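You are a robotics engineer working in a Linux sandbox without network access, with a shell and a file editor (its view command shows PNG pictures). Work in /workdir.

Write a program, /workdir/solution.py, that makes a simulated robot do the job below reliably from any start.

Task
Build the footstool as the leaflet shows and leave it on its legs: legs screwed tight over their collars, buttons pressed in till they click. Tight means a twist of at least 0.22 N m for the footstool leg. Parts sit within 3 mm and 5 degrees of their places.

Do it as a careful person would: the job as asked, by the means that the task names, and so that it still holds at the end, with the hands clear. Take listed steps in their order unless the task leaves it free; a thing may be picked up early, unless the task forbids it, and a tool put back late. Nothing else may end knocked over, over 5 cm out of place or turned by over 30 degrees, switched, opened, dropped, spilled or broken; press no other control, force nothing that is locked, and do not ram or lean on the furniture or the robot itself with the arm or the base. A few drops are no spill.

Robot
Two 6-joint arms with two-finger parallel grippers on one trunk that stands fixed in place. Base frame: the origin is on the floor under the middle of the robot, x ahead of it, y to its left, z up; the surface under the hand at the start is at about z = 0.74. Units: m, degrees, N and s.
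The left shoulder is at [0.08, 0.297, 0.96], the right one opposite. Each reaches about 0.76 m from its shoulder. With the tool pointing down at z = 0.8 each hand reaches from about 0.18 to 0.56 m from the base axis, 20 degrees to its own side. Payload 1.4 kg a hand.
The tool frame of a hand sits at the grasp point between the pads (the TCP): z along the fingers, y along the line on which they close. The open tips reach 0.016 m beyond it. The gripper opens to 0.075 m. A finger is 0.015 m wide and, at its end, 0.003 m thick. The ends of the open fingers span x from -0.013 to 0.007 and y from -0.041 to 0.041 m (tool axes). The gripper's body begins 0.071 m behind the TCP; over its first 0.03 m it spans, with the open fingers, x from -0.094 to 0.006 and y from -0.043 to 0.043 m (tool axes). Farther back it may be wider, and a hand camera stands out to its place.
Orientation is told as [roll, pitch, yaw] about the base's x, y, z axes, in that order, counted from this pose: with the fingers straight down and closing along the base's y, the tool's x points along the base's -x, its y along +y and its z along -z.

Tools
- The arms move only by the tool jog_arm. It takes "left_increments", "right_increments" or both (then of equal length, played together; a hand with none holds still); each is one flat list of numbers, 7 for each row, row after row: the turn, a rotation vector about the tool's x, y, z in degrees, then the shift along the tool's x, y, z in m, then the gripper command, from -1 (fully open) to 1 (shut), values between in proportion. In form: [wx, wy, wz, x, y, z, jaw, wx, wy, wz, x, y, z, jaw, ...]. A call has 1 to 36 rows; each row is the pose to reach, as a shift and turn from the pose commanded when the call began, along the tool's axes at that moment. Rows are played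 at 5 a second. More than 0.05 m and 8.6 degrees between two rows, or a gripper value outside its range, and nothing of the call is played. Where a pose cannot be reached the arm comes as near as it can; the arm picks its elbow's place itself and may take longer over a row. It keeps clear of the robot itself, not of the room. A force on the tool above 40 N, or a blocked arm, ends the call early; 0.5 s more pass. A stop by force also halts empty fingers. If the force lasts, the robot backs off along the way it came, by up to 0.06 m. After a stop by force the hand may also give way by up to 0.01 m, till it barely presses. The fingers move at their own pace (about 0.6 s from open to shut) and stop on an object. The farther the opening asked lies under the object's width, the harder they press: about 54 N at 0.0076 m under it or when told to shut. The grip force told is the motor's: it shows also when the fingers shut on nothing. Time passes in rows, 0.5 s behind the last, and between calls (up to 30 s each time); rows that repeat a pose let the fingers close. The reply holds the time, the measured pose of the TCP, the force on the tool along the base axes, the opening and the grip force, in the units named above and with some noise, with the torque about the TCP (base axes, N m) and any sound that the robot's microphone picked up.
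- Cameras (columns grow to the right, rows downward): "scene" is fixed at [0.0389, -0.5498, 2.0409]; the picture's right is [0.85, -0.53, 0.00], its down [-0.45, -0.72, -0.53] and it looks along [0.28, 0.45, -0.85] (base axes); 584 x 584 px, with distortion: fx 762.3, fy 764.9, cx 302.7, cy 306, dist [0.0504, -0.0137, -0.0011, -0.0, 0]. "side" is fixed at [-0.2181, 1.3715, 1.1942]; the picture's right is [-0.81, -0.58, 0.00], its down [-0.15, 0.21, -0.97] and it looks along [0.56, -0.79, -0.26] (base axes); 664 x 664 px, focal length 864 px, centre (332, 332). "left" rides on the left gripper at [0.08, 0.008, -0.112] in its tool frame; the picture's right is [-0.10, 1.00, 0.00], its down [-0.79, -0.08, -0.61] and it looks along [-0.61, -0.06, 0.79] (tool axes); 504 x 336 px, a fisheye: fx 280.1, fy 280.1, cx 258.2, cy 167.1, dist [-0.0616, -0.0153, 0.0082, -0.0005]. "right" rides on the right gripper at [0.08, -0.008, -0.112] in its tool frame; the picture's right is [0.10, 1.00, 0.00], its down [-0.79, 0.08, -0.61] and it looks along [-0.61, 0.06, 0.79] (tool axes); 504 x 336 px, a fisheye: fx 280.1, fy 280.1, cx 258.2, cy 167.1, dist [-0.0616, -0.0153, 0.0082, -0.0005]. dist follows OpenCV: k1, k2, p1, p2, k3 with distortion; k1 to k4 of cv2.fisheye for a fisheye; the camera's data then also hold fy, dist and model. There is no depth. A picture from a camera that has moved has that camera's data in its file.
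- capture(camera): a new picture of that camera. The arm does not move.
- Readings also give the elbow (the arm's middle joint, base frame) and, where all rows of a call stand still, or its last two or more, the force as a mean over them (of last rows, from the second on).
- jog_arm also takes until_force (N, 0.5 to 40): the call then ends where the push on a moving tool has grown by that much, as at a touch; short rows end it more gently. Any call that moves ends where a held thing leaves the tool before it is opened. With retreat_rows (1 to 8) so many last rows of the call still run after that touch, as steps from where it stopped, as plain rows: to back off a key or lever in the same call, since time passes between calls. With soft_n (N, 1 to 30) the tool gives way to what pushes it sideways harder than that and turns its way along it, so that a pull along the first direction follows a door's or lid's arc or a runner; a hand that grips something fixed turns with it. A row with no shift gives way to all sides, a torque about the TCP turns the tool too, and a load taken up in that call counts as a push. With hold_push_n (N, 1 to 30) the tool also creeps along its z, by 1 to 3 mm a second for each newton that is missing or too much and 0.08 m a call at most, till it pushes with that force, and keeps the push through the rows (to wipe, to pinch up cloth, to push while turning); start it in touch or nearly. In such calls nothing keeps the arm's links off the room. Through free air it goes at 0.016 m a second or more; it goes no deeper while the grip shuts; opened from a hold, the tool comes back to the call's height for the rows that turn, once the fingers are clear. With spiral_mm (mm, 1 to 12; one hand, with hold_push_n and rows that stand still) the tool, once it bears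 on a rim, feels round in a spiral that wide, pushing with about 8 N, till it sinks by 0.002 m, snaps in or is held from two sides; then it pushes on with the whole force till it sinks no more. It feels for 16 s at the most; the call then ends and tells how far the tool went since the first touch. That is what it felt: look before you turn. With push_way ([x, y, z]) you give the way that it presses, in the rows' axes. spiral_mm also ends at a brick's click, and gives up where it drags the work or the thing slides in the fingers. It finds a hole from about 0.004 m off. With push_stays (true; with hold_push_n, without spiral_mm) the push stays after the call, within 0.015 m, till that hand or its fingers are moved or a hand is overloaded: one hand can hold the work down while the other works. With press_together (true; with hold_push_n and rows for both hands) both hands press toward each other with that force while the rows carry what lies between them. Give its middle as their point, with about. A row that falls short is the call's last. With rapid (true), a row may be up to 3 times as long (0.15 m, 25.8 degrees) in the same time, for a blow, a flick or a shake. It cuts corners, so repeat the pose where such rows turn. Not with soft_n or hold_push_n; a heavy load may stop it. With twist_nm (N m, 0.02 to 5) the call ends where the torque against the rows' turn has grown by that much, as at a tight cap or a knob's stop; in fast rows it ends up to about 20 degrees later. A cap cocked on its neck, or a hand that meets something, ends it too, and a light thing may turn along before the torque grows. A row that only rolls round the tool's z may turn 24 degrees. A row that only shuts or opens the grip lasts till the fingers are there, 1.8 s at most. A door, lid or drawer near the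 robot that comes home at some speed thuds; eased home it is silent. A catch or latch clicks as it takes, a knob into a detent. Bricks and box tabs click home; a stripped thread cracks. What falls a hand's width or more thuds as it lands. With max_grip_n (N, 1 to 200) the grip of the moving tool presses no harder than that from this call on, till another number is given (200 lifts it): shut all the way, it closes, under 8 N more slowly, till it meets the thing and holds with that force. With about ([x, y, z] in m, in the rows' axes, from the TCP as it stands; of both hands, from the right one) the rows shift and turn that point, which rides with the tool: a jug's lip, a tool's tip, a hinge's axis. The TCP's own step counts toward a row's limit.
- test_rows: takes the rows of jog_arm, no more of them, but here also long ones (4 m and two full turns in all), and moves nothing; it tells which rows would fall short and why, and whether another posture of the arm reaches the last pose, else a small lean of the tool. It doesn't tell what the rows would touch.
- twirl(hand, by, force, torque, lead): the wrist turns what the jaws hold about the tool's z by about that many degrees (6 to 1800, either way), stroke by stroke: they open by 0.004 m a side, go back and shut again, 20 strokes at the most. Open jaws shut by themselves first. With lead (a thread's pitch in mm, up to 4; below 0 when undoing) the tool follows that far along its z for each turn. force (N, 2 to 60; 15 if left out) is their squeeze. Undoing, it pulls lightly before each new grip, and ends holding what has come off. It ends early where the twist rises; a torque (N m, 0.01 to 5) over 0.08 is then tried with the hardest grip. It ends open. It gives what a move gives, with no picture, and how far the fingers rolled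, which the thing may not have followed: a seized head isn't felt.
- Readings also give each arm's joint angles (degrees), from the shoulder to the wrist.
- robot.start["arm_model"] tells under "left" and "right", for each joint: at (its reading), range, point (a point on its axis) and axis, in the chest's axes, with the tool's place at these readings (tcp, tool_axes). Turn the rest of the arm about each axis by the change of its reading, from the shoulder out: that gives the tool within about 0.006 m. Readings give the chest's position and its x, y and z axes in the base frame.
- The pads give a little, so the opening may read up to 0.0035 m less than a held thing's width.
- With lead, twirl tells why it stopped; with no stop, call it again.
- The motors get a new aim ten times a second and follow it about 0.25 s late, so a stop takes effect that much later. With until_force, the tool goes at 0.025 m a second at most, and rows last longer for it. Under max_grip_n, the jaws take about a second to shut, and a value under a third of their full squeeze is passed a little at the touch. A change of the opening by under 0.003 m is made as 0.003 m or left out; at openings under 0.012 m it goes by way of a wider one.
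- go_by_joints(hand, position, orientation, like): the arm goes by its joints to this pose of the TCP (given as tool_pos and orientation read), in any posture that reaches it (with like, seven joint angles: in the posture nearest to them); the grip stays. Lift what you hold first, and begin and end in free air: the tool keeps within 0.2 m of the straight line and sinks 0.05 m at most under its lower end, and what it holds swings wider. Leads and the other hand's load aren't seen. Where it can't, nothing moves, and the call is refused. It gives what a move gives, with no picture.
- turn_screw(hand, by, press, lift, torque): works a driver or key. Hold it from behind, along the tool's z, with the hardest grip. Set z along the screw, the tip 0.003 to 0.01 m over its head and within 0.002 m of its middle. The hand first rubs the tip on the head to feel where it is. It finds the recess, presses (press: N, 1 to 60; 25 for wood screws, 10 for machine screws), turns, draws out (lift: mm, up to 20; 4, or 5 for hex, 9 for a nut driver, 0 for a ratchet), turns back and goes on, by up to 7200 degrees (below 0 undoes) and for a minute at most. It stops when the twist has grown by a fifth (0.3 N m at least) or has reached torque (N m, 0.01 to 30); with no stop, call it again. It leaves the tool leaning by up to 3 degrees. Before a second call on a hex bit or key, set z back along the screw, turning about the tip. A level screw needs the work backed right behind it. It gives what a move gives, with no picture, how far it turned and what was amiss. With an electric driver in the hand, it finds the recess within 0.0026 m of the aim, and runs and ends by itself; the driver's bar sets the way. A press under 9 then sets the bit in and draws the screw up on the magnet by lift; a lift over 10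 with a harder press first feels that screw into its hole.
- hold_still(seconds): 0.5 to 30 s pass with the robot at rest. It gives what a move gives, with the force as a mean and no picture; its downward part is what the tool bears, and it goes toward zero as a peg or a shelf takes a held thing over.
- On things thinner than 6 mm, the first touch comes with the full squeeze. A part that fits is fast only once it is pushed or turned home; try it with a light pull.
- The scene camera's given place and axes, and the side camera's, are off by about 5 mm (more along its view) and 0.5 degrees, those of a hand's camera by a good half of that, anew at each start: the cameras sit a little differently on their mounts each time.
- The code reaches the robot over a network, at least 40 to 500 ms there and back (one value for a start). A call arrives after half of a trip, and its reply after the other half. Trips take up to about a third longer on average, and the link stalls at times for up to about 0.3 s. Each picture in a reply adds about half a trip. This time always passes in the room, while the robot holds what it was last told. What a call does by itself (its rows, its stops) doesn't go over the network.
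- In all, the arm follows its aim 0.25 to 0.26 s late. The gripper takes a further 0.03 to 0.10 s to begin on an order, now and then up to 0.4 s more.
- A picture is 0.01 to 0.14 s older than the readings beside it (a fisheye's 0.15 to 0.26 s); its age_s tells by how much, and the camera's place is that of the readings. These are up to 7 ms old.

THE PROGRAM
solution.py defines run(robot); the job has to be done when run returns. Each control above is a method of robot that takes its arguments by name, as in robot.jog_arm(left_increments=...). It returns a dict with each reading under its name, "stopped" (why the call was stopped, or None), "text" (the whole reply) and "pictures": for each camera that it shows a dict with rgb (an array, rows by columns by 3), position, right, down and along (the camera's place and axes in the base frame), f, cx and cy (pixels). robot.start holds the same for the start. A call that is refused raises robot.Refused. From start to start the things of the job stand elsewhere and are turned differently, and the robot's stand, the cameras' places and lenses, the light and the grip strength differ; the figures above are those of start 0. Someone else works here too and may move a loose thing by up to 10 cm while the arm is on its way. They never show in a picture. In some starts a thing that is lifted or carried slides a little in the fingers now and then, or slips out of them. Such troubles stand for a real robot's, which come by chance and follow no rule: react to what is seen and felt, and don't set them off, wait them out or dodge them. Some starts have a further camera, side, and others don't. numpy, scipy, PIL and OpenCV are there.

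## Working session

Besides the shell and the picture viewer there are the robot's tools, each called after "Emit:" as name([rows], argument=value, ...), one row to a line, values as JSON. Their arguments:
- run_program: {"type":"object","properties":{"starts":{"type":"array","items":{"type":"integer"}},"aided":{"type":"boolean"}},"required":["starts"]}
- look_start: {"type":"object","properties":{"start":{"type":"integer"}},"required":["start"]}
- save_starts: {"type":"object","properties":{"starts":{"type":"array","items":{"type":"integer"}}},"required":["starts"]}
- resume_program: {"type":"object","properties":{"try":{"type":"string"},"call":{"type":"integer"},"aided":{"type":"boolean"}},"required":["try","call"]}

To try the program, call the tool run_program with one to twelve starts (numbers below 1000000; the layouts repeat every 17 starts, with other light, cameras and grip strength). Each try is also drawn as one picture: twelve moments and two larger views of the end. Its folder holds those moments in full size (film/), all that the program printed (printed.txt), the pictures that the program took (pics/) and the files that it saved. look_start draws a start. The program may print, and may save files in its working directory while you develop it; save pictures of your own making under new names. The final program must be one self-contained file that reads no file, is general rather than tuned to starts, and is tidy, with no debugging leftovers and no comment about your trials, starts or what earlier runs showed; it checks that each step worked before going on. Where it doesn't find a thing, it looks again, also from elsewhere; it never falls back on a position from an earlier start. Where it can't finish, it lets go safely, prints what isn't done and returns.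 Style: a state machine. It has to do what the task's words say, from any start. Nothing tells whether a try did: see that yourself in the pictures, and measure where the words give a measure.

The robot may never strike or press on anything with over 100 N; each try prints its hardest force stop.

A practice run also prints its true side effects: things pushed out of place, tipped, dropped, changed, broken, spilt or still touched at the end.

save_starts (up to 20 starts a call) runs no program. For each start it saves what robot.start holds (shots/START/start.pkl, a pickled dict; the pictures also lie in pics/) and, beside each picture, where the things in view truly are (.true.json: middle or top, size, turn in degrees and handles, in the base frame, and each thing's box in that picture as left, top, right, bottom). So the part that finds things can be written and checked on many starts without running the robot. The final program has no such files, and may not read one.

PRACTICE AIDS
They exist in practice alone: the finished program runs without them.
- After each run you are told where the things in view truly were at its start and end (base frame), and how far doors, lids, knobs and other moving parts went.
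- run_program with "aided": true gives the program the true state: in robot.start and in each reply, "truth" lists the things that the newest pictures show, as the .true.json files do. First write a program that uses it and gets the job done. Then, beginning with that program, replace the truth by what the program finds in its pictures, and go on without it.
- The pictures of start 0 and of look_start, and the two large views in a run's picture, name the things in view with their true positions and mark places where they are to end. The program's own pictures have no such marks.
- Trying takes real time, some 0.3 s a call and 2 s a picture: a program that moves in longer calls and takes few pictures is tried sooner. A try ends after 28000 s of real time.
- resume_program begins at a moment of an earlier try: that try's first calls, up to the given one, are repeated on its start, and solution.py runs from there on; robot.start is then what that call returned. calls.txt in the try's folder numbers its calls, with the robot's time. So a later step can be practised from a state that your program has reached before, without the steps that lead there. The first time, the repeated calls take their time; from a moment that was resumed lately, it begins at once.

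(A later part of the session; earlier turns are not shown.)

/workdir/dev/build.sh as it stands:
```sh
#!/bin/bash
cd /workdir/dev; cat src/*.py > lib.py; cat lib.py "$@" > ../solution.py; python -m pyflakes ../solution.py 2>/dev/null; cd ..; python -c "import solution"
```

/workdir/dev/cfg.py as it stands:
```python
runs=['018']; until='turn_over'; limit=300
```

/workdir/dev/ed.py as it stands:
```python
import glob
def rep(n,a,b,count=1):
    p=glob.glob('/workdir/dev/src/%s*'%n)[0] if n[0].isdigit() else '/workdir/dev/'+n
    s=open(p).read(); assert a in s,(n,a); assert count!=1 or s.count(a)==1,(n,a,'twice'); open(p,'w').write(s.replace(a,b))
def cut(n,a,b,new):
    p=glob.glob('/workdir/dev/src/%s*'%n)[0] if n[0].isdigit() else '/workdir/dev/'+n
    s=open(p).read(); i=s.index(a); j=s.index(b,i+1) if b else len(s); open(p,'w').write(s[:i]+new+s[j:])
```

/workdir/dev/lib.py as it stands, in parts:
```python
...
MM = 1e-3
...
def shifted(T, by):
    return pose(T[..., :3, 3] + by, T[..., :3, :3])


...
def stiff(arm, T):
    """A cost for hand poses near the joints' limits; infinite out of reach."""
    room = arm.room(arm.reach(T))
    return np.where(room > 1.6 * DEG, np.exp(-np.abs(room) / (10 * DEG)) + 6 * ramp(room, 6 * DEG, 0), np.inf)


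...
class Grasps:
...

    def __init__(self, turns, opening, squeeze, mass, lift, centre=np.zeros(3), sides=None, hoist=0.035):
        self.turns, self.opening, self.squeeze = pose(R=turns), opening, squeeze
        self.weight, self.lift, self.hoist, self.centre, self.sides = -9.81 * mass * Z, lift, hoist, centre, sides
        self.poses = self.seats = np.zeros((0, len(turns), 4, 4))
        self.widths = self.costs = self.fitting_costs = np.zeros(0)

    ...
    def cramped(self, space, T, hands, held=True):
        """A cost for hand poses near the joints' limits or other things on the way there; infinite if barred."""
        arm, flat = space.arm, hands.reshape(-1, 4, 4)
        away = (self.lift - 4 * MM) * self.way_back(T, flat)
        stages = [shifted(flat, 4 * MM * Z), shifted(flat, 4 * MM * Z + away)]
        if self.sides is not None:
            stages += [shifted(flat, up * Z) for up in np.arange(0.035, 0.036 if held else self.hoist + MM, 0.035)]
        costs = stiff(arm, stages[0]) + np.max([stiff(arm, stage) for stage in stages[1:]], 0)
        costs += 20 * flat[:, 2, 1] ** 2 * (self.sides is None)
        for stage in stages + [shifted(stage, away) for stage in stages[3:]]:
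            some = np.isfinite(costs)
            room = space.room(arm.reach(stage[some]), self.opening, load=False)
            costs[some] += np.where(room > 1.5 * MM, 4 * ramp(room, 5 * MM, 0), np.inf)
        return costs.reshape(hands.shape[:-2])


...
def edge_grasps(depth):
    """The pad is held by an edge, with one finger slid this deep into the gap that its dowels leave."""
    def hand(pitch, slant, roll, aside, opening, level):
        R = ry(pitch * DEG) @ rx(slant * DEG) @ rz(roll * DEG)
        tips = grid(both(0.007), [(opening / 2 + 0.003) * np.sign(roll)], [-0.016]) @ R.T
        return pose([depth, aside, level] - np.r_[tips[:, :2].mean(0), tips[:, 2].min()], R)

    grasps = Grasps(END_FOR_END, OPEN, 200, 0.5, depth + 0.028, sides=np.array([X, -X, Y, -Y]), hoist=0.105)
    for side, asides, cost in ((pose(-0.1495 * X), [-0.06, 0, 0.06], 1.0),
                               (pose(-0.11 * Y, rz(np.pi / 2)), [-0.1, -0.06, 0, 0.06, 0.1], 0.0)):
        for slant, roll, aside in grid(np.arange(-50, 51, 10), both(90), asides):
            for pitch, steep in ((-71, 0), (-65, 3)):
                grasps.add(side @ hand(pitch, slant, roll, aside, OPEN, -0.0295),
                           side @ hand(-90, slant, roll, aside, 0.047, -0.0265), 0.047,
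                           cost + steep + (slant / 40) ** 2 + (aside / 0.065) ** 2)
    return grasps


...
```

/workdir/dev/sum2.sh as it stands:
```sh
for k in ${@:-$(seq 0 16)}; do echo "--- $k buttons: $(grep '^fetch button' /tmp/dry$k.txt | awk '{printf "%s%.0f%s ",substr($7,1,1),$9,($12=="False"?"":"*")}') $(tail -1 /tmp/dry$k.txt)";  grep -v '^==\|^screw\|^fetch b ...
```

```bash
cd /workdir/dev; python - <<'E'
from ed import *
cut('60','        stages = [shifted(flat, 4 * MM * Z','            some = np.isf','''        stages = [shifted(flat, 4 * MM * Z), shifted(flat, 4 * MM * Z + away)]
        stages += [shifted(stage, up * Z) for up in self.hoists * (not held) for stage in stages]
        costs = stiff(arm, stages[0]) + np.max([stiff(arm, T) for T in stages[1:] + [shifted(flat, 0.035 * Z)]], 0)
        costs += 20 * flat[:, 2, 1] ** 2 * (self.sides is None)
        for stage in stages:
''')
rep('60','hoist=0.105)','hoists=(0.035, 0.07, 0.1))')
rep('60','hoist=0.035)','hoists=())')
rep('60','self.weight, self.lift, self.hoist, self.centre, self.sides = -9.81 * mass * Z, lift, hoist, centre, sides','self.weight, self.lift, self.hoists, self.centre, self.sides = -9.81 * mass * Z, lift, hoists, centre, sides')
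E
./build.sh t_dev.py; time BEGIN=turn_over UNTIL=buttons python fake.py 0 1 3 4 5 6 7 8 9 10 12 14 15 16; bash sum2.sh 0 1 3 4 5 6 7 8 9 10 12 14 15 16
```

```text
--- 0 buttons:  == end cpu 18 t 203
 left 3.3 pitch 149 [0.54 0.4  0.84] -173; left 9.0 pitch 32 [0.51 0.33 0.89] 150;rest 6.4008502054765755 [0.91 1.48 0.98 3.02];slat left 1.3 pitch 28;slat left 1.1 pitch 28;pad left 3.0 pitch 71;
--- 1 buttons:  == end cpu 17 t 223
 right 1.5 pitch 136 [0.42 0.19 0.84] -142; left 9.7 pitch 26 [0.42 0.21 0.89] 15;rest 6.6525724035514 [0.11 0.45 0.54 5.55];slat left 0.6 pitch 28;slat left 0.4 pitch 20;pad left 5.5 pitch 76;
--- 3 buttons:  == end cpu 67 t 615
 right 0.8 pitch 149 [0.44 0.07 0.84] -173; left 9.1 pitch 26 [0.49 0.11 0.89] 75;rest 7.538287879614007 [0.88 0.57 3.34 2.76];slat right 5.9 pitch 44 [0.28 0.1  0.75];slat left 0.6 pitch 20;slat left 0.5 pitch 20;pad right 2.8 pitch 71;pad: the right arm finds no free way;pad right 3.4 pitch 71;
--- 4 buttons:  == end cpu 19 t 224
 right 0.9 pitch 149 [0.42 0.11 0.84] -173; left 7.6 pitch 32 [0.42 0.09 0.89] 0;rest 5.1926828842613135 [0.34 0.43 0.5  3.92];slat left 0.6 pitch 28;slat left 0.4 pitch 20;pad left 3.9 pitch 74;
--- 5 buttons:  == end cpu 26 t 224
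 right 1.2 pitch 142 [0.42 0.11 0.84] -173; left 9.5 pitch 26 [0.46 0.11 0.89] 105;rest 8.443550599547589 [0.6  0.51 0.51 6.83];slat left 0.7 pitch 28;slat left 0.4 pitch 20;pad right 6.8 pitch 67;
--- 6 buttons:  == end cpu 20 t 221
 right 0.7 pitch 149 [0.42 0.02 0.84] 180; left 8.6 pitch 26 [0.39 0.02 0.89] 75;rest 6.93688645543612 [0.19 0.41 0.41 5.92];slat left 0.5 pitch 28;slat left 0.3 pitch 20;pad left 5.9 pitch 76;
--- 7 buttons:  == end cpu 53 t 900
 right 1.6 pitch 136 [0.44 0.19 0.84] -135; left 7.4 pitch 20 [0.49 0.21 0.89] 30;rest 4.132293754923124 [0.57 0.62 0.77 2.17];slat left 0.9 pitch 28;slat left 0.4 pitch 20;pad left 2.2 pitch 72;pad: the left arm cannot reach [0.43 0.3  0.93];pad left 3.6 pitch 72;pad: the left arm cannot reach [0.43 0.3  0.93];
--- 8 buttons:  == end cpu 24 t 179
 right 1.1 pitch 142 [0.49 0.11 0.84] -165; left 12.5 pitch 26 [0.46 0.21 0.89] 172;rest 10.282449730229827 [0.43 0.7  0.61 8.54];slat left 0.8 pitch 10;slat left 0.5 pitch 10;pad left 8.5 pitch 74;pad: the left arm cannot reach [0.61 0.55 0.77];pad: no hand can bring the pad to its place;
--- 9 buttons:  == end cpu 70 t 567
 right 1.5 pitch 142 [0.42 0.19 0.84] -142; left 6.2 pitch 17 [0.44 0.21 0.89] 135;rest 4.655669940856129 [0.31 0.86 0.49 2.99];slat left 0.6 pitch 28;slat left 0.8 pitch 20;pad left 3.0 pitch 74;pad: the left arm finds no free way;pad left 3.9 pitch 74;pad: the left arm finds no free way;
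--- 10 buttons:  == end cpu 21 t 216
 right 1.5 pitch 136 [0.46 0.16 0.84] -165; left 13.8 pitch 26 [0.54 0.21 0.89] 128;rest 11.958615075706875 [1.5  1.09 2.18 7.2 ];slat left 1.6 pitch 28;slat left 1.9 pitch 28;pad left 7.2 pitch 65;
--- 12 buttons:  == end cpu 16 t 220
 right 1.3 pitch 136 [0.46 0.14 0.84] -142; left 7.4 pitch 26 [0.44 0.14 0.89] 172;rest 5.284391484119698 [0.4  0.78 0.9  3.2 ];slat left 1.2 pitch 28;slat left 0.5 pitch 20;pad left 3.2 pitch 76;
--- 14 buttons:  == end cpu 24 t 217
 right 1.2 pitch 142 [0.44 0.14 0.84] -165; left 10.4 pitch 26 [0.49 0.19 0.89] 120;rest 8.48812394722373 [0.62 1.43 2.64 3.8 ];slat left 1.8 pitch 28;slat left 2.7 pitch 35;pad left 3.8 pitch 72;
--- 15 buttons:  == end cpu 17 t 222
 right 1.4 pitch 142 [0.44 0.21 0.84] -158; left 8.2 pitch 38 [0.42 0.16 0.89] 15;rest 5.459960908583926 [0.15 0.42 0.51 4.39];slat left 0.5 pitch 28;slat left 0.4 pitch 20;pad left 4.4 pitch 74;
--- 16 buttons:  == end cpu 21 t 223
 right 2.3 pitch 136 [0.44 0.26 0.84] -158; left 6.0 pitch 20 [0.46 0.26 0.89] 38;rest 3.291053113311029 [0.19 0.45 0.55 2.1 ];slat left 0.6 pitch 28;slat left 0.3 pitch 20;pad left 2.1 pitch 72;
real	3m39.910s
user	6m48.047s
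sys	0m4.579s
```

```bash
cd /workdir/dev; echo "runs=['020']; until=None; limit=2100; short=True" > cfg.py; ./build.sh t_dev.py; df -h /workdir | tail -1; du -sh ../runs
```

```text
/dev/vda        252G  2.9G   79G   4% /
1.2G	../runs
```

Emit:
run_program(starts=[0,1,4,6,12,14,15,16], aided=true)

```text
start 0: the program ran to its end; ended at 696 s after 390 calls; force stops 3, the hardest at 40 N; side effects: stool frame is still touched; picture: runs/020_start0/film.png
truly, at the start (base frame, m): footstool frame middle [0.456, 0.343, 0.762], turned -91.0 degrees; leg collar middle [0.611, 0.11, 0.744], turned -1.0 degrees; leg collar middle [0.661, -0.061, 0.744], turned 50.0 degrees; leg collar middle [0.5, 0.032, 0.744], turned -95.0 degrees; leg collar middle [0.681, 0.077, 0.744], turned 32.0 degrees; footstool slat middle [0.284, 0.518, 0.746], turned 0.0 degrees; footstool slat middle [0.303, 0.245, 0.746], turned -178.0 degrees; footstool pad middle [0.493, 0.625, 0.767], turned 2.0 degrees; footstool leg middle [0.621, 0.389, 0.805], turned 129.0 degrees; footstool leg middle [0.694, -0.149, 0.805], turned -124.0 degrees; footstool leg middle [0.254, 0.033, 0.805], turned 136.0 degrees; footstool leg middle [0.656, 0.216, 0.805], turned -62.0 degrees; footstool button middle [0.47, -0.09, 0.751], turned 74.0 degrees; footstool button middle [0.418, -0.139, 0.751], turned 122.0 degrees; footstool button middle [0.507, 0.166, 0.751], turned -121.0 degrees; footstool button middle [0.451, 0.148, 0.751], turned 149.0 degrees
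truly, at the end (base frame, m): footstool frame middle [0.621, 0.363, 0.762], turned -85.0 degrees; leg collar middle [0.611, 0.11, 0.744], turned -1.0 degrees; leg collar middle [0.661, -0.061, 0.744], turned 50.0 degrees; leg collar middle [0.5, 0.032, 0.744], turned -95.0 degrees; leg collar middle [0.681, 0.077, 0.744], turned 32.0 degrees; footstool slat middle [0.44, 0.698, 0.801], turned -88.0 degrees; footstool slat middle [0.442, 0.62, 0.801], turned -88.0 degrees; footstool pad middle [0.493, 0.625, 0.767], turned 2.0 degrees; footstool leg middle [0.689, 0.487, 0.842], turned -126.0 degrees; footstool leg middle [0.553, 0.239, 0.842], turned 132.0 degrees; footstool leg middle [0.534, 0.474, 0.842], turned -2.0 degrees; footstool leg middle [0.708, 0.252, 0.842], turned -6.0 degrees; footstool button middle [0.47, -0.09, 0.751], turned 74.0 degrees; footstool button middle [0.418, -0.139, 0.751], turned 122.0 degrees; footstool button middle [0.307, -0.134, 0.751], turned -166.0 degrees; footstool button middle [0.525, -0.05, 0.748], turned 140.0 degrees
ended ('turn_over', 380, 675.5) t 696.2 real 1030 cpu 63

start 1: the program ran to its end; ended at 723 s after 415 calls; force stops 1, the hardest at 40 N; side effects: stool frame is still touched; picture: runs/020_start1/film.png
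truly, at the start (base frame, m): footstool frame middle [0.472, 0.217, 0.762], turned 81.0 degrees; leg collar middle [0.449, -0.173, 0.744], turned -176.0 degrees; leg collar middle [0.473, -0.036, 0.744], turned 10.0 degrees; leg collar middle [0.506, -0.313, 0.744], turned 70.0 degrees; leg collar middle [0.226, -0.024, 0.744], turned 70.0 degrees; footstool slat middle [0.248, 0.305, 0.746], turned 159.0 degrees; footstool slat middle [0.255, 0.122, 0.746], turned 4.0 degrees; footstool pad middle [0.41, 0.593, 0.767], turned -93.0 degrees; footstool leg middle [0.501, -0.241, 0.805], turned -52.0 degrees; footstool leg middle [0.553, 0.024, 0.805], turned -103.0 degrees; footstool leg middle [0.552, -0.123, 0.805], turned 89.0 degrees; footstool leg middle [0.628, -0.189, 0.805], turned 89.0 degrees; footstool button middle [0.316, 0.107, 0.751], turned 38.0 degrees; footstool button middle [0.311, -0.299, 0.751], turned -86.0 degrees; footstool button middle [0.685, -0.197, 0.751], turned 143.0 degrees; footstool button middle [0.573, -0.037, 0.751], turned 45.0 degrees
truly, at the end (base frame, m): footstool frame middle [0.465, 0.247, 0.762], turned 79.0 degrees; leg collar middle [0.449, -0.173, 0.744], turned -176.0 degrees; leg collar middle [0.473, -0.036, 0.744], turned 10.0 degrees; leg collar middle [0.506, -0.313, 0.744], turned 70.0 degrees; leg collar middle [0.226, -0.024, 0.744], turned 70.0 degrees; footstool slat middle [0.409, 0.593, 0.801], turned 177.0 degrees; footstool slat middle [0.336, 0.596, 0.801], turned 177.0 degrees; footstool pad middle [0.41, 0.593, 0.767], turned -93.0 degrees; footstool leg middle [0.366, 0.146, 0.842], turned 131.0 degrees; footstool leg middle [0.519, 0.117, 0.842], turned -116.0 degrees; footstool leg middle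 [0.564, 0.348, 0.842], turned -27.0 degrees; footstool leg middle [0.411, 0.378, 0.842], turned -43.0 degrees; footstool button middle [0.23, 0.633, 0.748], turned 154.0 degrees; footstool button middle [0.311, -0.299, 0.751], turned -86.0 degrees; footstool button middle [0.685, -0.197, 0.751], turned 143.0 degrees; footstool button middle [0.573, -0.037, 0.751], turned 45.0 degrees
ended ('turn_over', 405, 708.3) t 723.2 real 1080 cpu 38

start 4: the program ran to its end; ended at 639 s after 374 calls; force stops 0; side effects: none; picture: runs/020_start4/film.png
truly, at the start (base frame, m): footstool frame middle [0.417, 0.108, 0.762], turned -89.0 degrees; leg collar middle [0.608, -0.17, 0.744], turned 99.0 degrees; leg collar middle [0.514, -0.345, 0.744], turned -102.0 degrees; leg collar middle [0.479, -0.082, 0.744], turned 128.0 degrees; leg collar middle [0.538, -0.161, 0.744], turned 1.0 degrees; footstool slat middle [0.262, 0.204, 0.746], turned 170.0 degrees; footstool slat middle [0.252, 0.005, 0.746], turned -8.0 degrees; footstool pad middle [0.451, 0.505, 0.767], turned 70.0 degrees; footstool leg middle [0.572, 0.04, 0.805], turned 50.0 degrees; footstool leg middle [0.61, -0.258, 0.805], turned -80.0 degrees; footstool leg middle [0.273, -0.386, 0.805], turned -100.0 degrees; footstool leg middle [0.535, -0.243, 0.805], turned 103.0 degrees; footstool button middle [0.484, -0.204, 0.751], turned -2.0 degrees; footstool button middle [0.399, -0.336, 0.751], turned 153.0 degrees; footstool button middle [0.232, -0.226, 0.751], turned -67.0 degrees; footstool button middle [0.436, -0.152, 0.751], turned -21.0 degrees
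truly, at the end (base frame, m): footstool frame middle [0.417, 0.11, 0.762], turned -90.0 degrees; leg collar middle [0.608, -0.17, 0.744], turned 99.0 degrees; leg collar middle [0.514, -0.345, 0.744], turned -102.0 degrees; leg collar middle [0.479, -0.082, 0.744], turned 128.0 degrees; leg collar middle [0.538, -0.161, 0.744], turned 1.0 degrees; footstool slat middle [0.451, 0.504, 0.801], turned -20.0 degrees; footstool slat middle [0.364, 0.485, 0.801], turned 160.0 degrees; footstool pad middle [0.451, 0.505, 0.767], turned 70.0 degrees; footstool leg middle [0.494, -0.009, 0.842], turned 129.0 degrees; footstool leg middle [0.338, -0.008, 0.842], turned 106.0 degrees; footstool leg middle [0.34, 0.228, 0.843], turned -85.0 degrees; footstool leg middle [0.496, 0.227, 0.842], turned -6.0 degrees; footstool button middle [0.484, -0.204, 0.751], turned -2.0 degrees; footstool button middle [0.399, -0.336, 0.751], turned 153.0 degrees; footstool button middle [0.232, -0.226, 0.751], turned -67.0 degrees; footstool button middle [0.436, -0.152, 0.751], turned -21.0 degrees
ended ('legs', 368, 632.9) t 638.0 real 974 cpu 29

start 6: the program ran to its end; ended at 177 s after 112 calls; force stops 0; side effects: none; picture: runs/020_start6/film.png
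truly, at the start (base frame, m): footstool frame middle [0.432, 0.046, 0.762], turned -92.0 degrees; leg collar middle [0.598, -0.004, 0.744], turned 67.0 degrees; leg collar middle [0.376, -0.163, 0.744], turned -115.0 degrees; leg collar middle [0.225, -0.23, 0.744], turned 43.0 degrees; leg collar middle [0.56, -0.502, 0.744], turned -92.0 degrees; footstool slat middle [0.235, 0.105, 0.746], turned -22.0 degrees; footstool slat middle [0.288, -0.076, 0.746], turned -2.0 degrees; footstool pad middle [0.387, 0.375, 0.767], turned -79.0 degrees; footstool leg middle [0.502, -0.189, 0.805], turned 4.0 degrees; footstool leg middle [0.385, -0.501, 0.805], turned 150.0 degrees; footstool leg middle [0.604, -0.18, 0.805], turned -3.0 degrees; footstool leg middle [0.229, -0.404, 0.805], turned 1.0 degrees; footstool button middle [0.573, -0.302, 0.751], turned 66.0 degrees; footstool button middle [0.532, -0.379, 0.751], turned 138.0 degrees; footstool button middle [0.643, -0.268, 0.751], turned 73.0 degrees; footstool button middle [0.437, -0.238, 0.751], turned 159.0 degrees
truly, at the end (base frame, m): footstool frame middle [0.432, 0.046, 0.762], turned -92.0 degrees; leg collar middle [0.598, -0.004, 0.744], turned 67.0 degrees; leg collar middle [0.376, -0.163, 0.744], turned -115.0 degrees; leg collar middle [0.225, -0.23, 0.744], turned 43.0 degrees; leg collar middle [0.56, -0.502, 0.744], turned -92.0 degrees; footstool slat middle [0.235, 0.105, 0.746], turned -22.0 degrees; footstool slat middle [0.374, 0.433, 0.801], turned 102.0 degrees; footstool pad middle [0.387, 0.375, 0.767], turned -79.0 degrees; footstool leg middle [0.502, -0.189, 0.805], turned 4.0 degrees; footstool leg middle [0.385, -0.501, 0.805], turned 150.0 degrees; footstool leg middle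 [0.604, -0.18, 0.805], turned -3.0 degrees; footstool leg middle [0.229, -0.404, 0.805], turned 1.0 degrees; footstool button middle [0.573, -0.302, 0.751], turned 66.0 degrees; footstool button middle [0.532, -0.379, 0.751], turned 138.0 degrees; footstool button middle [0.643, -0.268, 0.751], turned 73.0 degrees; footstool button middle [0.437, -0.238, 0.751], turned 159.0 degrees
ended ('clear_bench', 111, 177.0) t 177.0 real 280 cpu 13

start 12: the program ran to its end; ended at 751 s after 342 calls; force stops 0; side effects: none; picture: runs/020_start12/film.png
truly, at the start (base frame, m): footstool frame middle [0.498, 0.231, 0.762], turned -179.0 degrees; leg collar middle [0.506, 0.018, 0.744], turned -94.0 degrees; leg collar middle [0.604, -0.076, 0.744], turned -101.0 degrees; leg collar middle [0.51, -0.239, 0.744], turned 66.0 degrees; leg collar middle [0.267, -0.074, 0.744], turned 45.0 degrees; footstool slat middle [0.318, 0.265, 0.746], turned 1.0 degrees; footstool slat middle [0.373, 0.048, 0.746], turned 82.0 degrees; footstool pad middle [0.469, 0.541, 0.767], turned 36.0 degrees; footstool leg middle [0.568, 0.016, 0.805], turned -15.0 degrees; footstool leg middle [0.495, -0.381, 0.805], turned 67.0 degrees; footstool leg middle [0.52, -0.098, 0.805], turned -22.0 degrees; footstool leg middle [0.264, -0.183, 0.805], turned -78.0 degrees; footstool button middle [0.746, -0.194, 0.751], turned -4.0 degrees; footstool button middle [0.728, -0.029, 0.751], turned -31.0 degrees; footstool button middle [0.508, 0.02, 0.751], turned -56.0 degrees; footstool button middle [0.473, -0.16, 0.751], turned 137.0 degrees
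truly, at the end (base frame, m): footstool frame middle [0.386, 0.166, 0.762], turned 73.0 degrees; leg collar middle [0.505, 0.017, 0.744], turned -92.0 degrees; leg collar middle [0.604, -0.076, 0.744], turned -101.0 degrees; leg collar middle [0.51, -0.239, 0.744], turned 66.0 degrees; leg collar middle [0.267, -0.074, 0.744], turned 45.0 degrees; footstool slat middle [0.436, 0.608, 0.801], turned -55.0 degrees; footstool slat middle [0.504, 0.571, 0.801], turned 126.0 degrees; footstool pad middle [0.469, 0.541, 0.767], turned 36.0 degrees; footstool leg middle [0.475, -0.077, 0.756], turned 51.0 degrees; footstool leg middle [0.277, 0.075, 0.842], turned -90.0 degrees; footstool leg middle [0.427, 0.031, 0.842], turned 144.0 degrees; footstool leg middle [0.494, 0.257, 0.842], turned 123.0 degrees; footstool button middle [0.746, -0.194, 0.751], turned -4.0 degrees; footstool button middle [0.728, -0.029, 0.751], turned -31.0 degrees; footstool button middle [0.429, -0.33, 0.748], turned -144.0 degrees; footstool button middle [0.473, -0.16, 0.751], turned 137.0 degrees
ended ('legs', 342, 750.4) t 750.4 real 1091 cpu 58

start 14: the program ran to its end; ended at 575 s after 328 calls; force stops 0; side effects: none; picture: runs/020_start14/film.png
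truly, at the start (base frame, m): footstool frame middle [0.537, 0.109, 0.762], turned -102.0 degrees; leg collar middle [0.262, 0.096, 0.744], turned -103.0 degrees; leg collar middle [0.306, -0.353, 0.744], turned 0.0 degrees; leg collar middle [0.641, -0.429, 0.744], turned -149.0 degrees; leg collar middle [0.268, -0.218, 0.744], turned -140.0 degrees; footstool slat middle [0.349, 0.16, 0.746], turned 172.0 degrees; footstool slat middle [0.264, -0.083, 0.746], turned -4.0 degrees; footstool pad middle [0.598, 0.501, 0.767], turned -2.0 degrees; footstool leg middle [0.603, -0.126, 0.805], turned -136.0 degrees; footstool leg middle [0.598, -0.295, 0.805], turned -105.0 degrees; footstool leg middle [0.539, -0.156, 0.805], turned 91.0 degrees; footstool leg middle [0.76, -0.32, 0.805], turned -50.0 degrees; footstool button middle [0.48, -0.135, 0.751], turned 140.0 degrees; footstool button middle [0.337, 0.023, 0.751], turned -162.0 degrees; footstool button middle [0.467, -0.416, 0.751], turned -15.0 degrees; footstool button middle [0.379, -0.053, 0.751], turned 10.0 degrees
truly, at the end (base frame, m): footstool frame middle [0.414, 0.235, 0.762], turned -104.0 degrees; leg collar middle [0.262, 0.096, 0.744], turned -103.0 degrees; leg collar middle [0.306, -0.35, 0.744], turned -1.0 degrees; leg collar middle [0.641, -0.429, 0.744], turned -149.0 degrees; leg collar middle [0.268, -0.218, 0.744], turned -140.0 degrees; footstool slat middle [0.499, 0.504, 0.801], turned -2.0 degrees; footstool slat middle [0.649, 0.501, 0.801], turned 88.0 degrees; footstool pad middle [0.598, 0.501, 0.767], turned -2.0 degrees; footstool leg middle [0.252, 0.016, 0.756], turned -67.0 degrees; footstool leg middle [0.462, 0.102, 0.842], turned 92.0 degrees; footstool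 leg middle [0.518, 0.331, 0.842], turned 177.0 degrees; footstool leg middle [0.367, 0.368, 0.842], turned -125.0 degrees; footstool button middle [0.48, -0.135, 0.751], turned 140.0 degrees; footstool button middle [0.349, 0.031, 0.753], turned -136.0 degrees; footstool button middle [0.467, -0.416, 0.751], turned -15.0 degrees; footstool button middle [0.372, -0.369, 0.748], turned -38.0 degrees
ended ('legs', 328, 574.6) t 574.6 real 816 cpu 29

start 15: the program ran to its end; ended at 881 s after 508 calls; force stops 4, the hardest at 40 N; side effects: none; picture: runs/020_start15/film.png
truly, at the start (base frame, m): footstool frame middle [0.538, 0.157, 0.762], turned 79.0 degrees; leg collar middle [0.352, 0.219, 0.744], turned -65.0 degrees; leg collar middle [0.264, -0.138, 0.744], turned -14.0 degrees; leg collar middle [0.536, -0.288, 0.744], turned -133.0 degrees; leg collar middle [0.46, -0.362, 0.744], turned -8.0 degrees; footstool slat middle [0.286, 0.225, 0.746], turned 1.0 degrees; footstool slat middle [0.3, 0.034, 0.746], turned 1.0 degrees; footstool pad middle [0.408, 0.501, 0.767], turned 81.0 degrees; footstool leg middle [0.518, -0.103, 0.805], turned 121.0 degrees; footstool leg middle [0.411, -0.424, 0.805], turned -81.0 degrees; footstool leg middle [0.639, -0.146, 0.805], turned -7.0 degrees; footstool leg middle [0.51, -0.203, 0.805], turned -12.0 degrees; footstool button middle [0.275, -0.203, 0.751], turned 33.0 degrees; footstool button middle [0.449, -0.098, 0.751], turned -5.0 degrees; footstool button middle [0.399, -0.345, 0.751], turned 81.0 degrees; footstool button middle [0.28, -0.359, 0.751], turned -31.0 degrees
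truly, at the end (base frame, m): footstool frame middle [0.617, 0.114, 0.762], turned 107.0 degrees; leg collar middle [0.352, 0.219, 0.744], turned -65.0 degrees; leg collar middle [0.264, -0.138, 0.744], turned -14.0 degrees; leg collar middle [0.536, -0.288, 0.744], turned -133.0 degrees; leg collar middle [0.46, -0.362, 0.744], turned -8.0 degrees; footstool slat middle [0.416, 0.553, 0.801], turned 173.0 degrees; footstool slat middle [0.337, 0.514, 0.801], turned 172.0 degrees; footstool pad middle [0.409, 0.502, 0.767], turned 82.0 degrees; footstool leg middle [0.576, -0.022, 0.842], turned -170.0 degrees; footstool leg middle [0.508, 0.204, 0.842], turned -142.0 degrees; footstool leg middle [0.657, 0.249, 0.842], turned -153.0 degrees; footstool leg middle [0.725, 0.023, 0.842], turned -159.0 degrees; footstool button middle [0.275, -0.203, 0.751], turned 33.0 degrees; footstool button middle [0.449, -0.098, 0.751], turned -5.0 degrees; footstool button middle [0.399, -0.345, 0.751], turned 81.0 degrees; footstool button middle [0.28, -0.359, 0.751], turned -31.0 degrees
ended ('turn_over', 496, 864.2) t 881.2 real 1186 cpu 51

start 16: the program ran to its end; ended at 694 s after 394 calls; force stops 1, the hardest at 40 N; side effects: none; picture: runs/020_start16/film.png
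truly, at the start (base frame, m): footstool frame middle [0.48, 0.225, 0.762], turned 1.0 degrees; leg collar middle [0.607, 0.043, 0.744], turned 124.0 degrees; leg collar middle [0.435, 0.086, 0.744], turned 2.0 degrees; leg collar middle [0.593, -0.112, 0.744], turned 116.0 degrees; leg collar middle [0.31, -0.234, 0.744], turned 91.0 degrees; footstool slat middle [0.373, 0.435, 0.746], turned -79.0 degrees; footstool slat middle [0.286, 0.188, 0.746], turned -9.0 degrees; footstool pad middle [0.403, 0.652, 0.767], turned 90.0 degrees; footstool leg middle [0.504, 0.027, 0.805], turned 33.0 degrees; footstool leg middle [0.598, -0.032, 0.805], turned -50.0 degrees; footstool leg middle [0.798, -0.086, 0.805], turned -41.0 degrees; footstool leg middle [0.508, -0.251, 0.805], turned -77.0 degrees; footstool button middle [0.267, 0.031, 0.751], turned -92.0 degrees; footstool button middle [0.613, -0.224, 0.751], turned -24.0 degrees; footstool button middle [0.52, -0.154, 0.751], turned 178.0 degrees; footstool button middle [0.508, -0.083, 0.751], turned -108.0 degrees
truly, at the end (base frame, m): footstool frame middle [0.565, 0.326, 0.762], turned 96.0 degrees; leg collar middle [0.607, 0.043, 0.744], turned 124.0 degrees; leg collar middle [0.435, 0.086, 0.744], turned 2.0 degrees; leg collar middle [0.593, -0.112, 0.744], turned 116.0 degrees; leg collar middle [0.31, -0.234, 0.744], turned 91.0 degrees; footstool slat middle [0.328, 0.6, 0.801], turned 0.0 degrees; footstool slat middle [0.401, 0.603, 0.801], turned -180.0 degrees; footstool pad middle [0.403, 0.652, 0.767], turned 90.0 degrees; footstool leg middle [0.631, 0.452, 0.842], turned -117.0 degrees; footstool leg middle [0.654, 0.217, 0.842], turned 178.0 degrees; footstool leg middle [0.476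, 0.436, 0.842], turned -111.0 degrees; footstool leg middle [0.499, 0.201, 0.842], turned 128.0 degrees; footstool button middle [0.267, 0.031, 0.751], turned -92.0 degrees; footstool button middle [0.613, -0.224, 0.751], turned -24.0 degrees; footstool button middle [0.52, -0.154, 0.751], turned 178.0 degrees; footstool button middle [0.508, -0.083, 0.751], turned -108.0 degrees
ended ('turn_over', 386, 682.0) t 693.5 real 1004 cpu 47
```

```bash
cd /workdir/runs; cat > ../dev/tr.sh <<'E'
# troubles of a run
for d in /workdir/runs/$1_*; do echo "--- $(basename $d)"; grep -E '^[a-z_]+: |^STOP|^lost|Error' $d/log.txt | cut -c1-${2:-130} | uniq -c | head -${3:-9}; done
E
bash ../dev/tr.sh 020
```

```text
--- 020_start0
      1 lost sight of the button at [0.529, -0.044, 0.758]
      1 clear_bench: the button at [0.529, -0.044, 0.758] did not stay where it was put
      1 STOP ['time: 523.1', "left joints allow a turn about the tool's z of: [220.0, -30.0]", 'stopped in row 3 (left hand): the held thi
      1 turn_over: the left arm was stopped: stopped in row 3 (left hand): the held thing left the tool; the commanded pose is now the mea
      1 lost sight of the stool at [0.477, 0.351, 0.787]
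      1 STOP ['time: 548.7', "left joints allow a turn about the tool's z of: [220.0, -30.0]", 'stopped in row 3 (left hand): the held thi
      1 turn_over: the left arm was stopped: stopped in row 3 (left hand): the held thing left the tool; the commanded pose is now the mea
      1 lost sight of the stool at [0.493, 0.352, 0.777]
      1 turn_over: the stool at [0.604, 0.373, 0.963] or its place is not seen as expected
--- 020_start1
      1 lost sight of the button at [0.23, 0.629, 0.758]
      1 clear_bench: the button at [0.23, 0.629, 0.758] did not stay where it was put
      1 turn_over: the fingers missed the stool at [0.413, 0.231, 0.753]
      1 turn_over: the fingers missed the stool at [0.417, 0.228, 0.753]
      1 turn_over: the fingers missed the stool at [0.422, 0.226, 0.753]
      1 turn_over: the fingers missed the stool at [0.427, 0.219, 0.753]
      1 turn_over: the fingers missed the stool at [0.435, 0.229, 0.753]
      1 turn_over: the fingers missed the stool at [0.441, 0.225, 0.753]
      1 turn_over: the fingers missed the stool at [0.444, 0.221, 0.753]
--- 020_start12
      1 lost sight of the button at [0.425, -0.331, 0.758]
      1 clear_bench: the button at [0.425, -0.331, 0.758] did not stay where it was put
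      1 legs: the leg at [0.446, 0.032, 0.869] or its place is not seen as expected
      1 STOP ['time: 332.0', "left joints allow a turn about the tool's z of: [120.0, -110.0]", 'stopped in row 10 (left hand): the held t
      1 legs: the left arm was stopped: stopped in row 10 (left hand): the held thing left the tool; the commanded pose is now the measure
      1 lost sight of the leg at [0.533, 0.312, 0.805]
      9 legs: no hand can bring the leg at [0.508, 0.003, 0.757] to its place
--- 020_start14
      1 clear_bench: the fingers missed the button at [0.336, 0.024, 0.758]
      1 lost sight of the button at [0.336, 0.024, 0.758]
      1 clear_bench: the button at [0.336, 0.024, 0.758] is no longer there
      1 clear_bench: the fingers missed the button at [0.31, -0.364, 0.754]
      1 lost sight of the button at [0.31, -0.364, 0.754]
      1 clear_bench: the button at [0.31, -0.364, 0.754] is no longer there
      1 lost sight of the leg at [0.34, 0.033, 0.805]
      1 legs: the leg at [0.34, 0.033, 0.805] did not stay where it was put
      9 legs: no hand can bring the leg at [0.252, 0.017, 0.756] to its place
--- 020_start15
      1 STOP ['time: 204.6', "right joints allow a turn about the tool's z of: [110.0, -120.0]", 'stops so far: 1', 'stopped in row 4 (rig
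      1 legs: the right arm was stopped: stopped in row 4 (right hand): the arm was blocked; the commanded pose is now the measured one
      1 lost sight of the leg at [0.595, 0.031, 0.843]
      1 legs: the leg at [0.595, 0.031, 0.843] did not stay where it was put
      1 lost sight of the button at [0.621, -0.298, 0.758]
      1 turn_over: the fingers missed the stool at [0.541, 0.188, 0.753]
      1 STOP ['time: 753.7', "right joints allow a turn about the tool's z of: [150.0, -80.0]", 'stops so far: 2, the hardest at 40 N', 's
      1 turn_over: the right arm was stopped: stopped in row 6 (right hand): the force on the tool passed its limit at 40 N (the readings 
      1 lost sight of the stool at [0.555, 0.202, 0.776]
--- 020_start16
      1 turn_over: the fingers missed the stool at [0.412, 0.307, 0.752]
      1 turn_over: the fingers missed the stool at [0.42, 0.309, 0.752]
      1 turn_over: the fingers missed the stool at [0.427, 0.308, 0.752]
      1 turn_over: the fingers missed the stool at [0.434, 0.305, 0.752]
      1 STOP ['time: 602.8', "right joints allow a turn about the tool's z of: [150.0, -80.0]", 'stops so far: 1, the hardest at 40 N', 's
      1 turn_over: the right arm was stopped: stopped in row 5 (right hand): the held thing left the tool; the commanded pose is now the m
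      1 lost sight of the stool at [0.469, 0.335, 0.852]
      1 STOP ['time: 634.0', "left joints allow a turn about the tool's z of: [230.0, -20.0]", 'stops so far: 1, the hardest at 40 N', 'st
      1 turn_over: the left arm was stopped: stopped in row 3 (left hand): the held thing left the tool; the commanded pose is now the mea
--- 020_start4
      5 legs: the leg at [0.339, 0.228, 0.842] is not seen on its bolt
      1 legs: the fingers missed the leg at [0.328, 0.237, 0.886]
      1 legs: the fingers missed the leg at [0.327, 0.237, 0.895]
      1 legs: the leg at [0.327, 0.236, 0.895] is not seen on its bolt
      1 legs: the leg at [0.327, 0.237, 0.895] is not seen on its bolt
--- 020_start6
      1 lost sight of the button at [0.214, -0.263, 0.758]
      1 clear_bench: the button at [0.214, -0.263, 0.758] is no longer there
      1 STOP ['time: 168.7', "right hand out of reach, approached as far as the arm can: row 1 (row 1: the arm would meet the robot's body
      1 clear_bench: the right arm was stopped: out of reach
      7 clear_bench: it found no way there; nothing moved
```

```bash
cd /workdir/runs; sed -n '/=== turn_over/,$p' 020_start1/log.txt | cut -c1-200 | head -24; echo ......; sed -n '/=== turn_over/,$p' 020_start16/log.txt | grep -v nudge | cut -c1-260 | sed -n '25,70p'
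```

```text
=== turn_over call 325 t 578 cpu 23
shift stool at [0.414, 0.231, 0.753] right cost 1.7 pitch 136 [0.42 0.19 0.84] -142
 see 328 r [ 2.36 -0.45  0.4 ] !sla:0.04/-1 !pad:0.04/-1
  nudge [ -3.46   1.5  -24.93]
  nudge [ -0.52   1.48 -22.81]
  nudge [ -0.06  -0.95 -23.61]
grasp miss [0.9  1.64 1.2 ]
grip 0.0127 0.2
turn_over: the fingers missed the stool at [0.413, 0.231, 0.753]
=== turn_over call 334 t 603 cpu 25
shift stool at [0.413, 0.231, 0.753] right cost 2.2 pitch 142 [0.39 0.21 0.84] -142
 see 340 r [-0.53  0.22 -0.42] 
  nudge [  0.5    1.5  -22.58]
  nudge [  0.02   0.04 -23.28]
grasp miss [ 0.02 -0.1  -0.07]
grip 0.0 32.8
turn_over: the fingers missed the stool at [0.417, 0.228, 0.753]
=== turn_over call 345 t 619 cpu 27
shift stool at [0.417, 0.228, 0.753] right cost 3.2 pitch 136 [0.44 0.23 0.84] -165
 see 350 r [-0.82  0.23 -0.23] 
  nudge [  1.9   -0.96 -27.84]
  nudge [  1.62  -1.45 -28.35]
  nudge [  0.05  -0.25 -28.44]
grasp miss [-1.13 -0.64 -1.73]
......
=== turn_over call 337 t 586 cpu 31
shift stool at [0.434, 0.305, 0.752] right cost 5.3 pitch 136 [0.42 0.31 0.84] -158
 see 343 r [-0.49 -0.77 -1.78] !pad:0.27/-1
grasp miss [0.35 1.93 3.64]
grip 0.0431 53.9
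STOP ['time: 602.8', "right joints allow a turn about the tool's z of: [150.0, -80.0]", 'stops so far: 1, the hardest at 40 N', 'stopped in row 5 (right hand): the held thing left the tool; the commanded pose is now the measured one'] [ 67.28  64.89 -38.01 -89
turn_over: the right arm was stopped: stopped in row 5 (right hand): the held thing left the tool; the commanded pose is now the measured one
=== turn_over call 350 t 604 cpu 33
lost sight of the stool at [0.469, 0.335, 0.852]
 see 354 l [0.25 0.3  0.18] !col:0.53/-1
 see 356 l [-0.91  0.68 -0.28] !sla:0.48/-1
  find stool tilt 179 [456.14 313.93 752.47] match 0.91
shift stool at [0.456, 0.314, 0.752] left cost 3.4 pitch 149 [0.49 0.28 0.84] 172
 see 358 l [-0.07 -0.41 -0.36] 
grasp miss [ 4.17 -0.1   1.4 ]
grip 0.0434 54.2
STOP ['time: 634.0', "left joints allow a turn about the tool's z of: [230.0, -20.0]", 'stops so far: 1, the hardest at 40 N', 'stopped in row 3 (left hand): the held thing left the tool; the commanded pose is now the measured one'] [ -6.58  14.81  57.03 -94.6
turn_over: the left arm was stopped: stopped in row 3 (left hand): the held thing left the tool; the commanded pose is now the measured one
=== turn_over call 364 t 635 cpu 38
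lost sight of the stool at [0.469, 0.315, 0.773]
 see 367 l [0.1  0.09 0.49] !sla:0.53/-1
 see 369 l [ 0.26 -0.82 -0.41] sla:0.97/30 pad:0.63/39
  find stool tilt 179 [483.86 316.58 752.48] match 0.91
shift stool at [0.484, 0.317, 0.752] left cost 3.3 pitch 154 [0.42 0.19 0.84] 0
 see 371 l [0.08 0.65 0.22] 
grasp miss [ 0.94  1.07 -1.03]
grip 0.0 41.9
turn_over: the fingers missed the stool at [0.484, 0.318, 0.753]
=== turn_over call 375 t 662 cpu 43
shift stool at [0.484, 0.318, 0.753] left cost 4.1 pitch 149 [0.44 0.33 0.84] 172
 see 381 l [-0.79 -0.05 -0.1 ] sto:0.85/40
grasp miss [ 1.04 -0.11 -0.47]
grip 0.0 37.9
turn_over: the fingers missed the stool at [0.507, 0.317, 0.753]
=== turn_over call 386 t 682 cpu 45
shift stool at [0.507, 0.317, 0.753] left cost 4.6 pitch 149 [0.46 0.38 0.84] 180
 see 391 l [-0.61  0.18 -0.24] sto:0.91/30 !pad:0.31/-1
grasp miss [ 1.33 -0.44  0.07]
grip 0.0 41.0
turn_over: the fingers missed the stool at [0.538, 0.324, 0.753]
```

View /workdir/runs/020_start16/film.png

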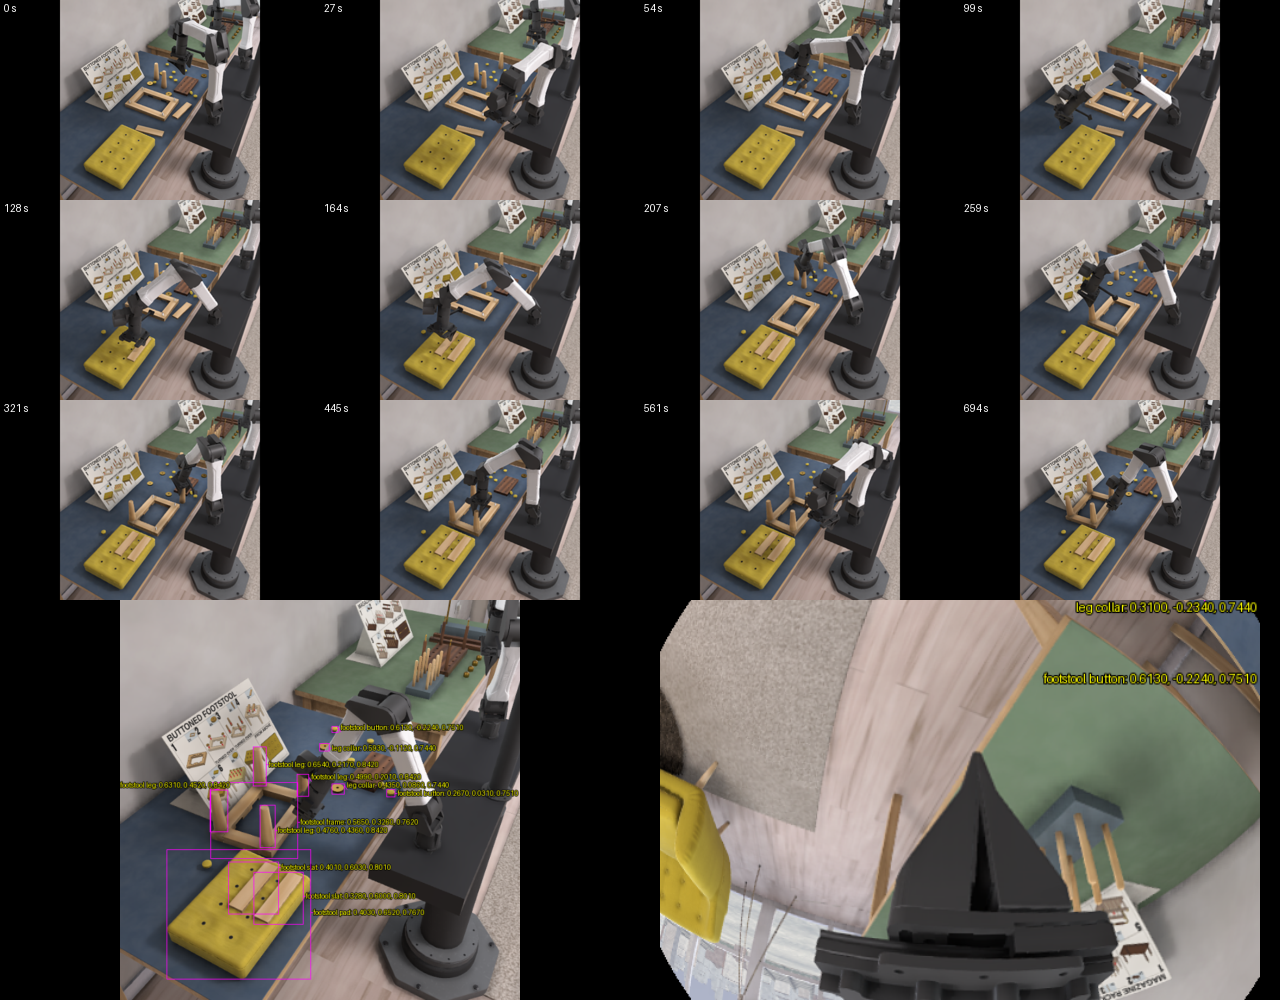

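```bash
cd /workdir/runs; for k in 0 1 4 12 14 15 16; do grep -A14 'shift frame' 020_start$k/log.txt | grep -v nudge | cut -c1-200 | grep -v '^===\|^fetch'; done; echo; grep -h -B3 -A6 '^lifted' 020_start0/log.txt | tail -22 | grep -v nudge| cut -c1-220; sed -n '/^FRAME = /,/^SLAT/p;/^BOLTS/p;/^STOOL/,/^FOOTSTOOL/p;/^SEATS/,/^$/p' ../dev/src/05_parts.py | head -50
```

```text
shift frame at [0.472, 0.216, 0.752] left cost 0.6 pitch 180 [0.42 0.23 0.75] 82
 see 100 l [ 0.56 -0.33 -0.55] 
grasp miss [-1.91  0.35 -0.68]
grip 0.04 58.4
lifted [-2.68 -1.21 29.77  0.03  0.92 -0.16] [ 0.   0.9 -6.9] [-0.26 -0.55 -0.26 -0.3  -0.03  0.02]
 see 106 l [ 0.13 -0.03  0.07] fra:1.00/0
seen [-2.42 -1.07 30.27  0.01  0.95 -0.34]
 see 108 l [0.24 0.08 0.14] fra:0.99/0
put down [-0.58 -0.83  0.2  -0.17 -0.21  0.1 ] [1.9 0.  0. ]
 see 116 l [-0.1  -0.15 -0.18] 
released [ 0.6   0.37  0.15 -0.06 -0.06 -0.01]
 see 119 l [ 0.05  0.5  -0.38] 
shift frame at [0.497, 0.231, 0.753] left cost 1.2 pitch 170 [0.39 0.19 0.75] 75
 see 100 l [-0.05  0.75 -0.21] 
grasp miss [-0.04  0.14 -0.01]
grip 0.0398 60.0
lifted [-8.42 -0.15 27.87  0.09  1.76 -0.01] [ 0.1  1.  -7.7] [-0.27 -0.69 -0.53 -0.33  0.11 -0.01]
 see 107 l [-0.2  -0.08 -0.17] fra:0.89/0
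seen [-8.71  0.11 27.24  0.31  2.18 -0.16]
 see 109 l [ 0.76 -0.29  0.37] fra:0.87/0
put down [ 2.09 -0.87  0.56 -0.16 -0.35 -0.37] [-0.6  1.  -3.8]
 see 117 l [ 0.06  0.1  -0.31] 
released [-1.67 -4.91  0.08 -0.05 -0.06 -0.05]
shift frame at [0.537, 0.109, 0.753] left cost 1.2 pitch 180 [0.42 0.23 0.75] 75
 see 131 l [-0.24  0.04 -0.33] 
grasp miss [-0.23  0.77  1.07]
grip 0.0399 52.1
lifted [-2.78  1.47 29.29  0.5   0.88  0.  ] [-1.   0.4 -7.3] [-0.03 -0.61 -0.38 -0.22  0.1  -0.14]
 see 139 l [-0.05 -0.    0.  ] fra:0.97/1
seen [-3.54  0.29 29.33  0.39  1.09 -0.17]
 see 141 l [-0.65 -0.11 -0.16] fra:0.98/0
put down [-0.45  1.36 -0.56  0.19  0.09  0.04] [ 0.3  0.1 -3.4]
 see 149 l [0.1  0.11 0.23] 
released [ 0.81 -0.64 -0.08 -0.01 -0.04  0.04]
shift frame at [0.481, 0.226, 0.753] left cost 0.8 pitch 170 [0.42 0.31 0.75] 90
 see 95 l [ 0.14 -0.03  0.93] 
grasp miss [-0.2  -0.37 -0.88]
grip 0.0398 54.4
lifted [-2.53  1.23 29.41  0.35  0.78  0.02] [-0.3  0.5 -8.4] [-0.12 -0.57 -0.32 -0.06 -0.05 -0.01]
 see 101 l [-0.06 -1.14  0.25] !pad:0.54/-1 fra:0.99/0
seen [-2.39  0.08 30.19  0.19  0.82 -0.05]
 see 103 l [-0.67  0.13 -0.36] fra:0.99/0
put down [-0.56  0.74 -0.32 -0.11 -0.07  0.24] [ 1.  -0.7 -2.3]
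 see 111 l [-0.59  0.36 -0.11] 
released [ 0.62 -0.05 -0.05 -0.06 -0.12  0.02]
 see 114 l [ 1.3   0.57 -0.06] but:0.88/28

--
grasp miss [-0.66  0.7   0.11]
grip 0.0317 53.4
lifted [ 1.75 -3.19 35.65 -0.21 -0.12 -0.12] [ 0.7 -0.8 -2.5] [-0.41 -0.23  0.12  0.02 -0.09  0.19]
 see 266 l [0.04 0.33 0.19] leg:0.97/2
seen [ 1.92 -2.87 37.14  0.65  0.89 -0.07]
 see 268 l [ 0.76 -0.27  0.08] leg:0.90/6
 see 271 l [-0.09  0.13 -0.05] leg:0.90/1
in hand [-0.45  0.1  -9.05] lean 0.6
--
grasp miss [ 0.53  0.15 -0.88]
grip 0.04 0.1
lifted [100.67  18.86 204.33   1.34 -30.74   4.36] [-0.9  0.9 -2.8] [ 0.14  0.54  0.38  0.82 -0.95 -0.01]
 see 328 l [2.38 2.12 4.04] !sla:0.50/-1 !sla:0.40/-1 pad:0.60/30 !sto:0.15/-1
slid False [  1.42 -72.24 -61.93] 148.30201199655497
 see 329 l [0.12 0.23 0.13] !sto:0.12/-1
slid False [  1.42 -72.24 -61.93] 148.21967162746438
turn_over: the stool at [0.604, 0.373, 0.963] or its place is not seen as expected
=== turn_over call 330 t 582 cpu 42
BOLTS = grid(both(0.118), both(0.078), [-FRAME_HALF])
FRAME = frame_shape()
SLAT = slab("slat", "wood", 0.02, 0.08, 0.0055, 1.2 * MM)
SEATS = {COLLAR: pose(BOLTS - 0.004 * Z, rx(np.pi)),
         LEG: pose(BOLTS - 0.073 * Z, rx(np.pi)),
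         SLAT: pose(grid(both(NOTCH_X), [0], [NOTCH_FLOOR + 0.0055])),
         PAD: pose([(FRAME_HALF + 0.0235) * Z]),
         BUTTON: pose(PAD.holes + 0.007 * Z)}
STOOL = Assembly("stool", FRAME, [(LEG, seat) for seat in SEATS[LEG]])
STOOL = Assembly("stool", FRAME, [(LEG, seat) for seat in SEATS[LEG]])
FOOTSTOOL = Assembly("footstool", PAD, [(shape, inv(SEATS[PAD][0]) @ T) for shape, T in STOOL.pieces])
FOOTSTOOL = Assembly("footstool", PAD, [(shape, inv(SEATS[PAD][0]) @ T) for shape, T in STOOL.pieces])
```

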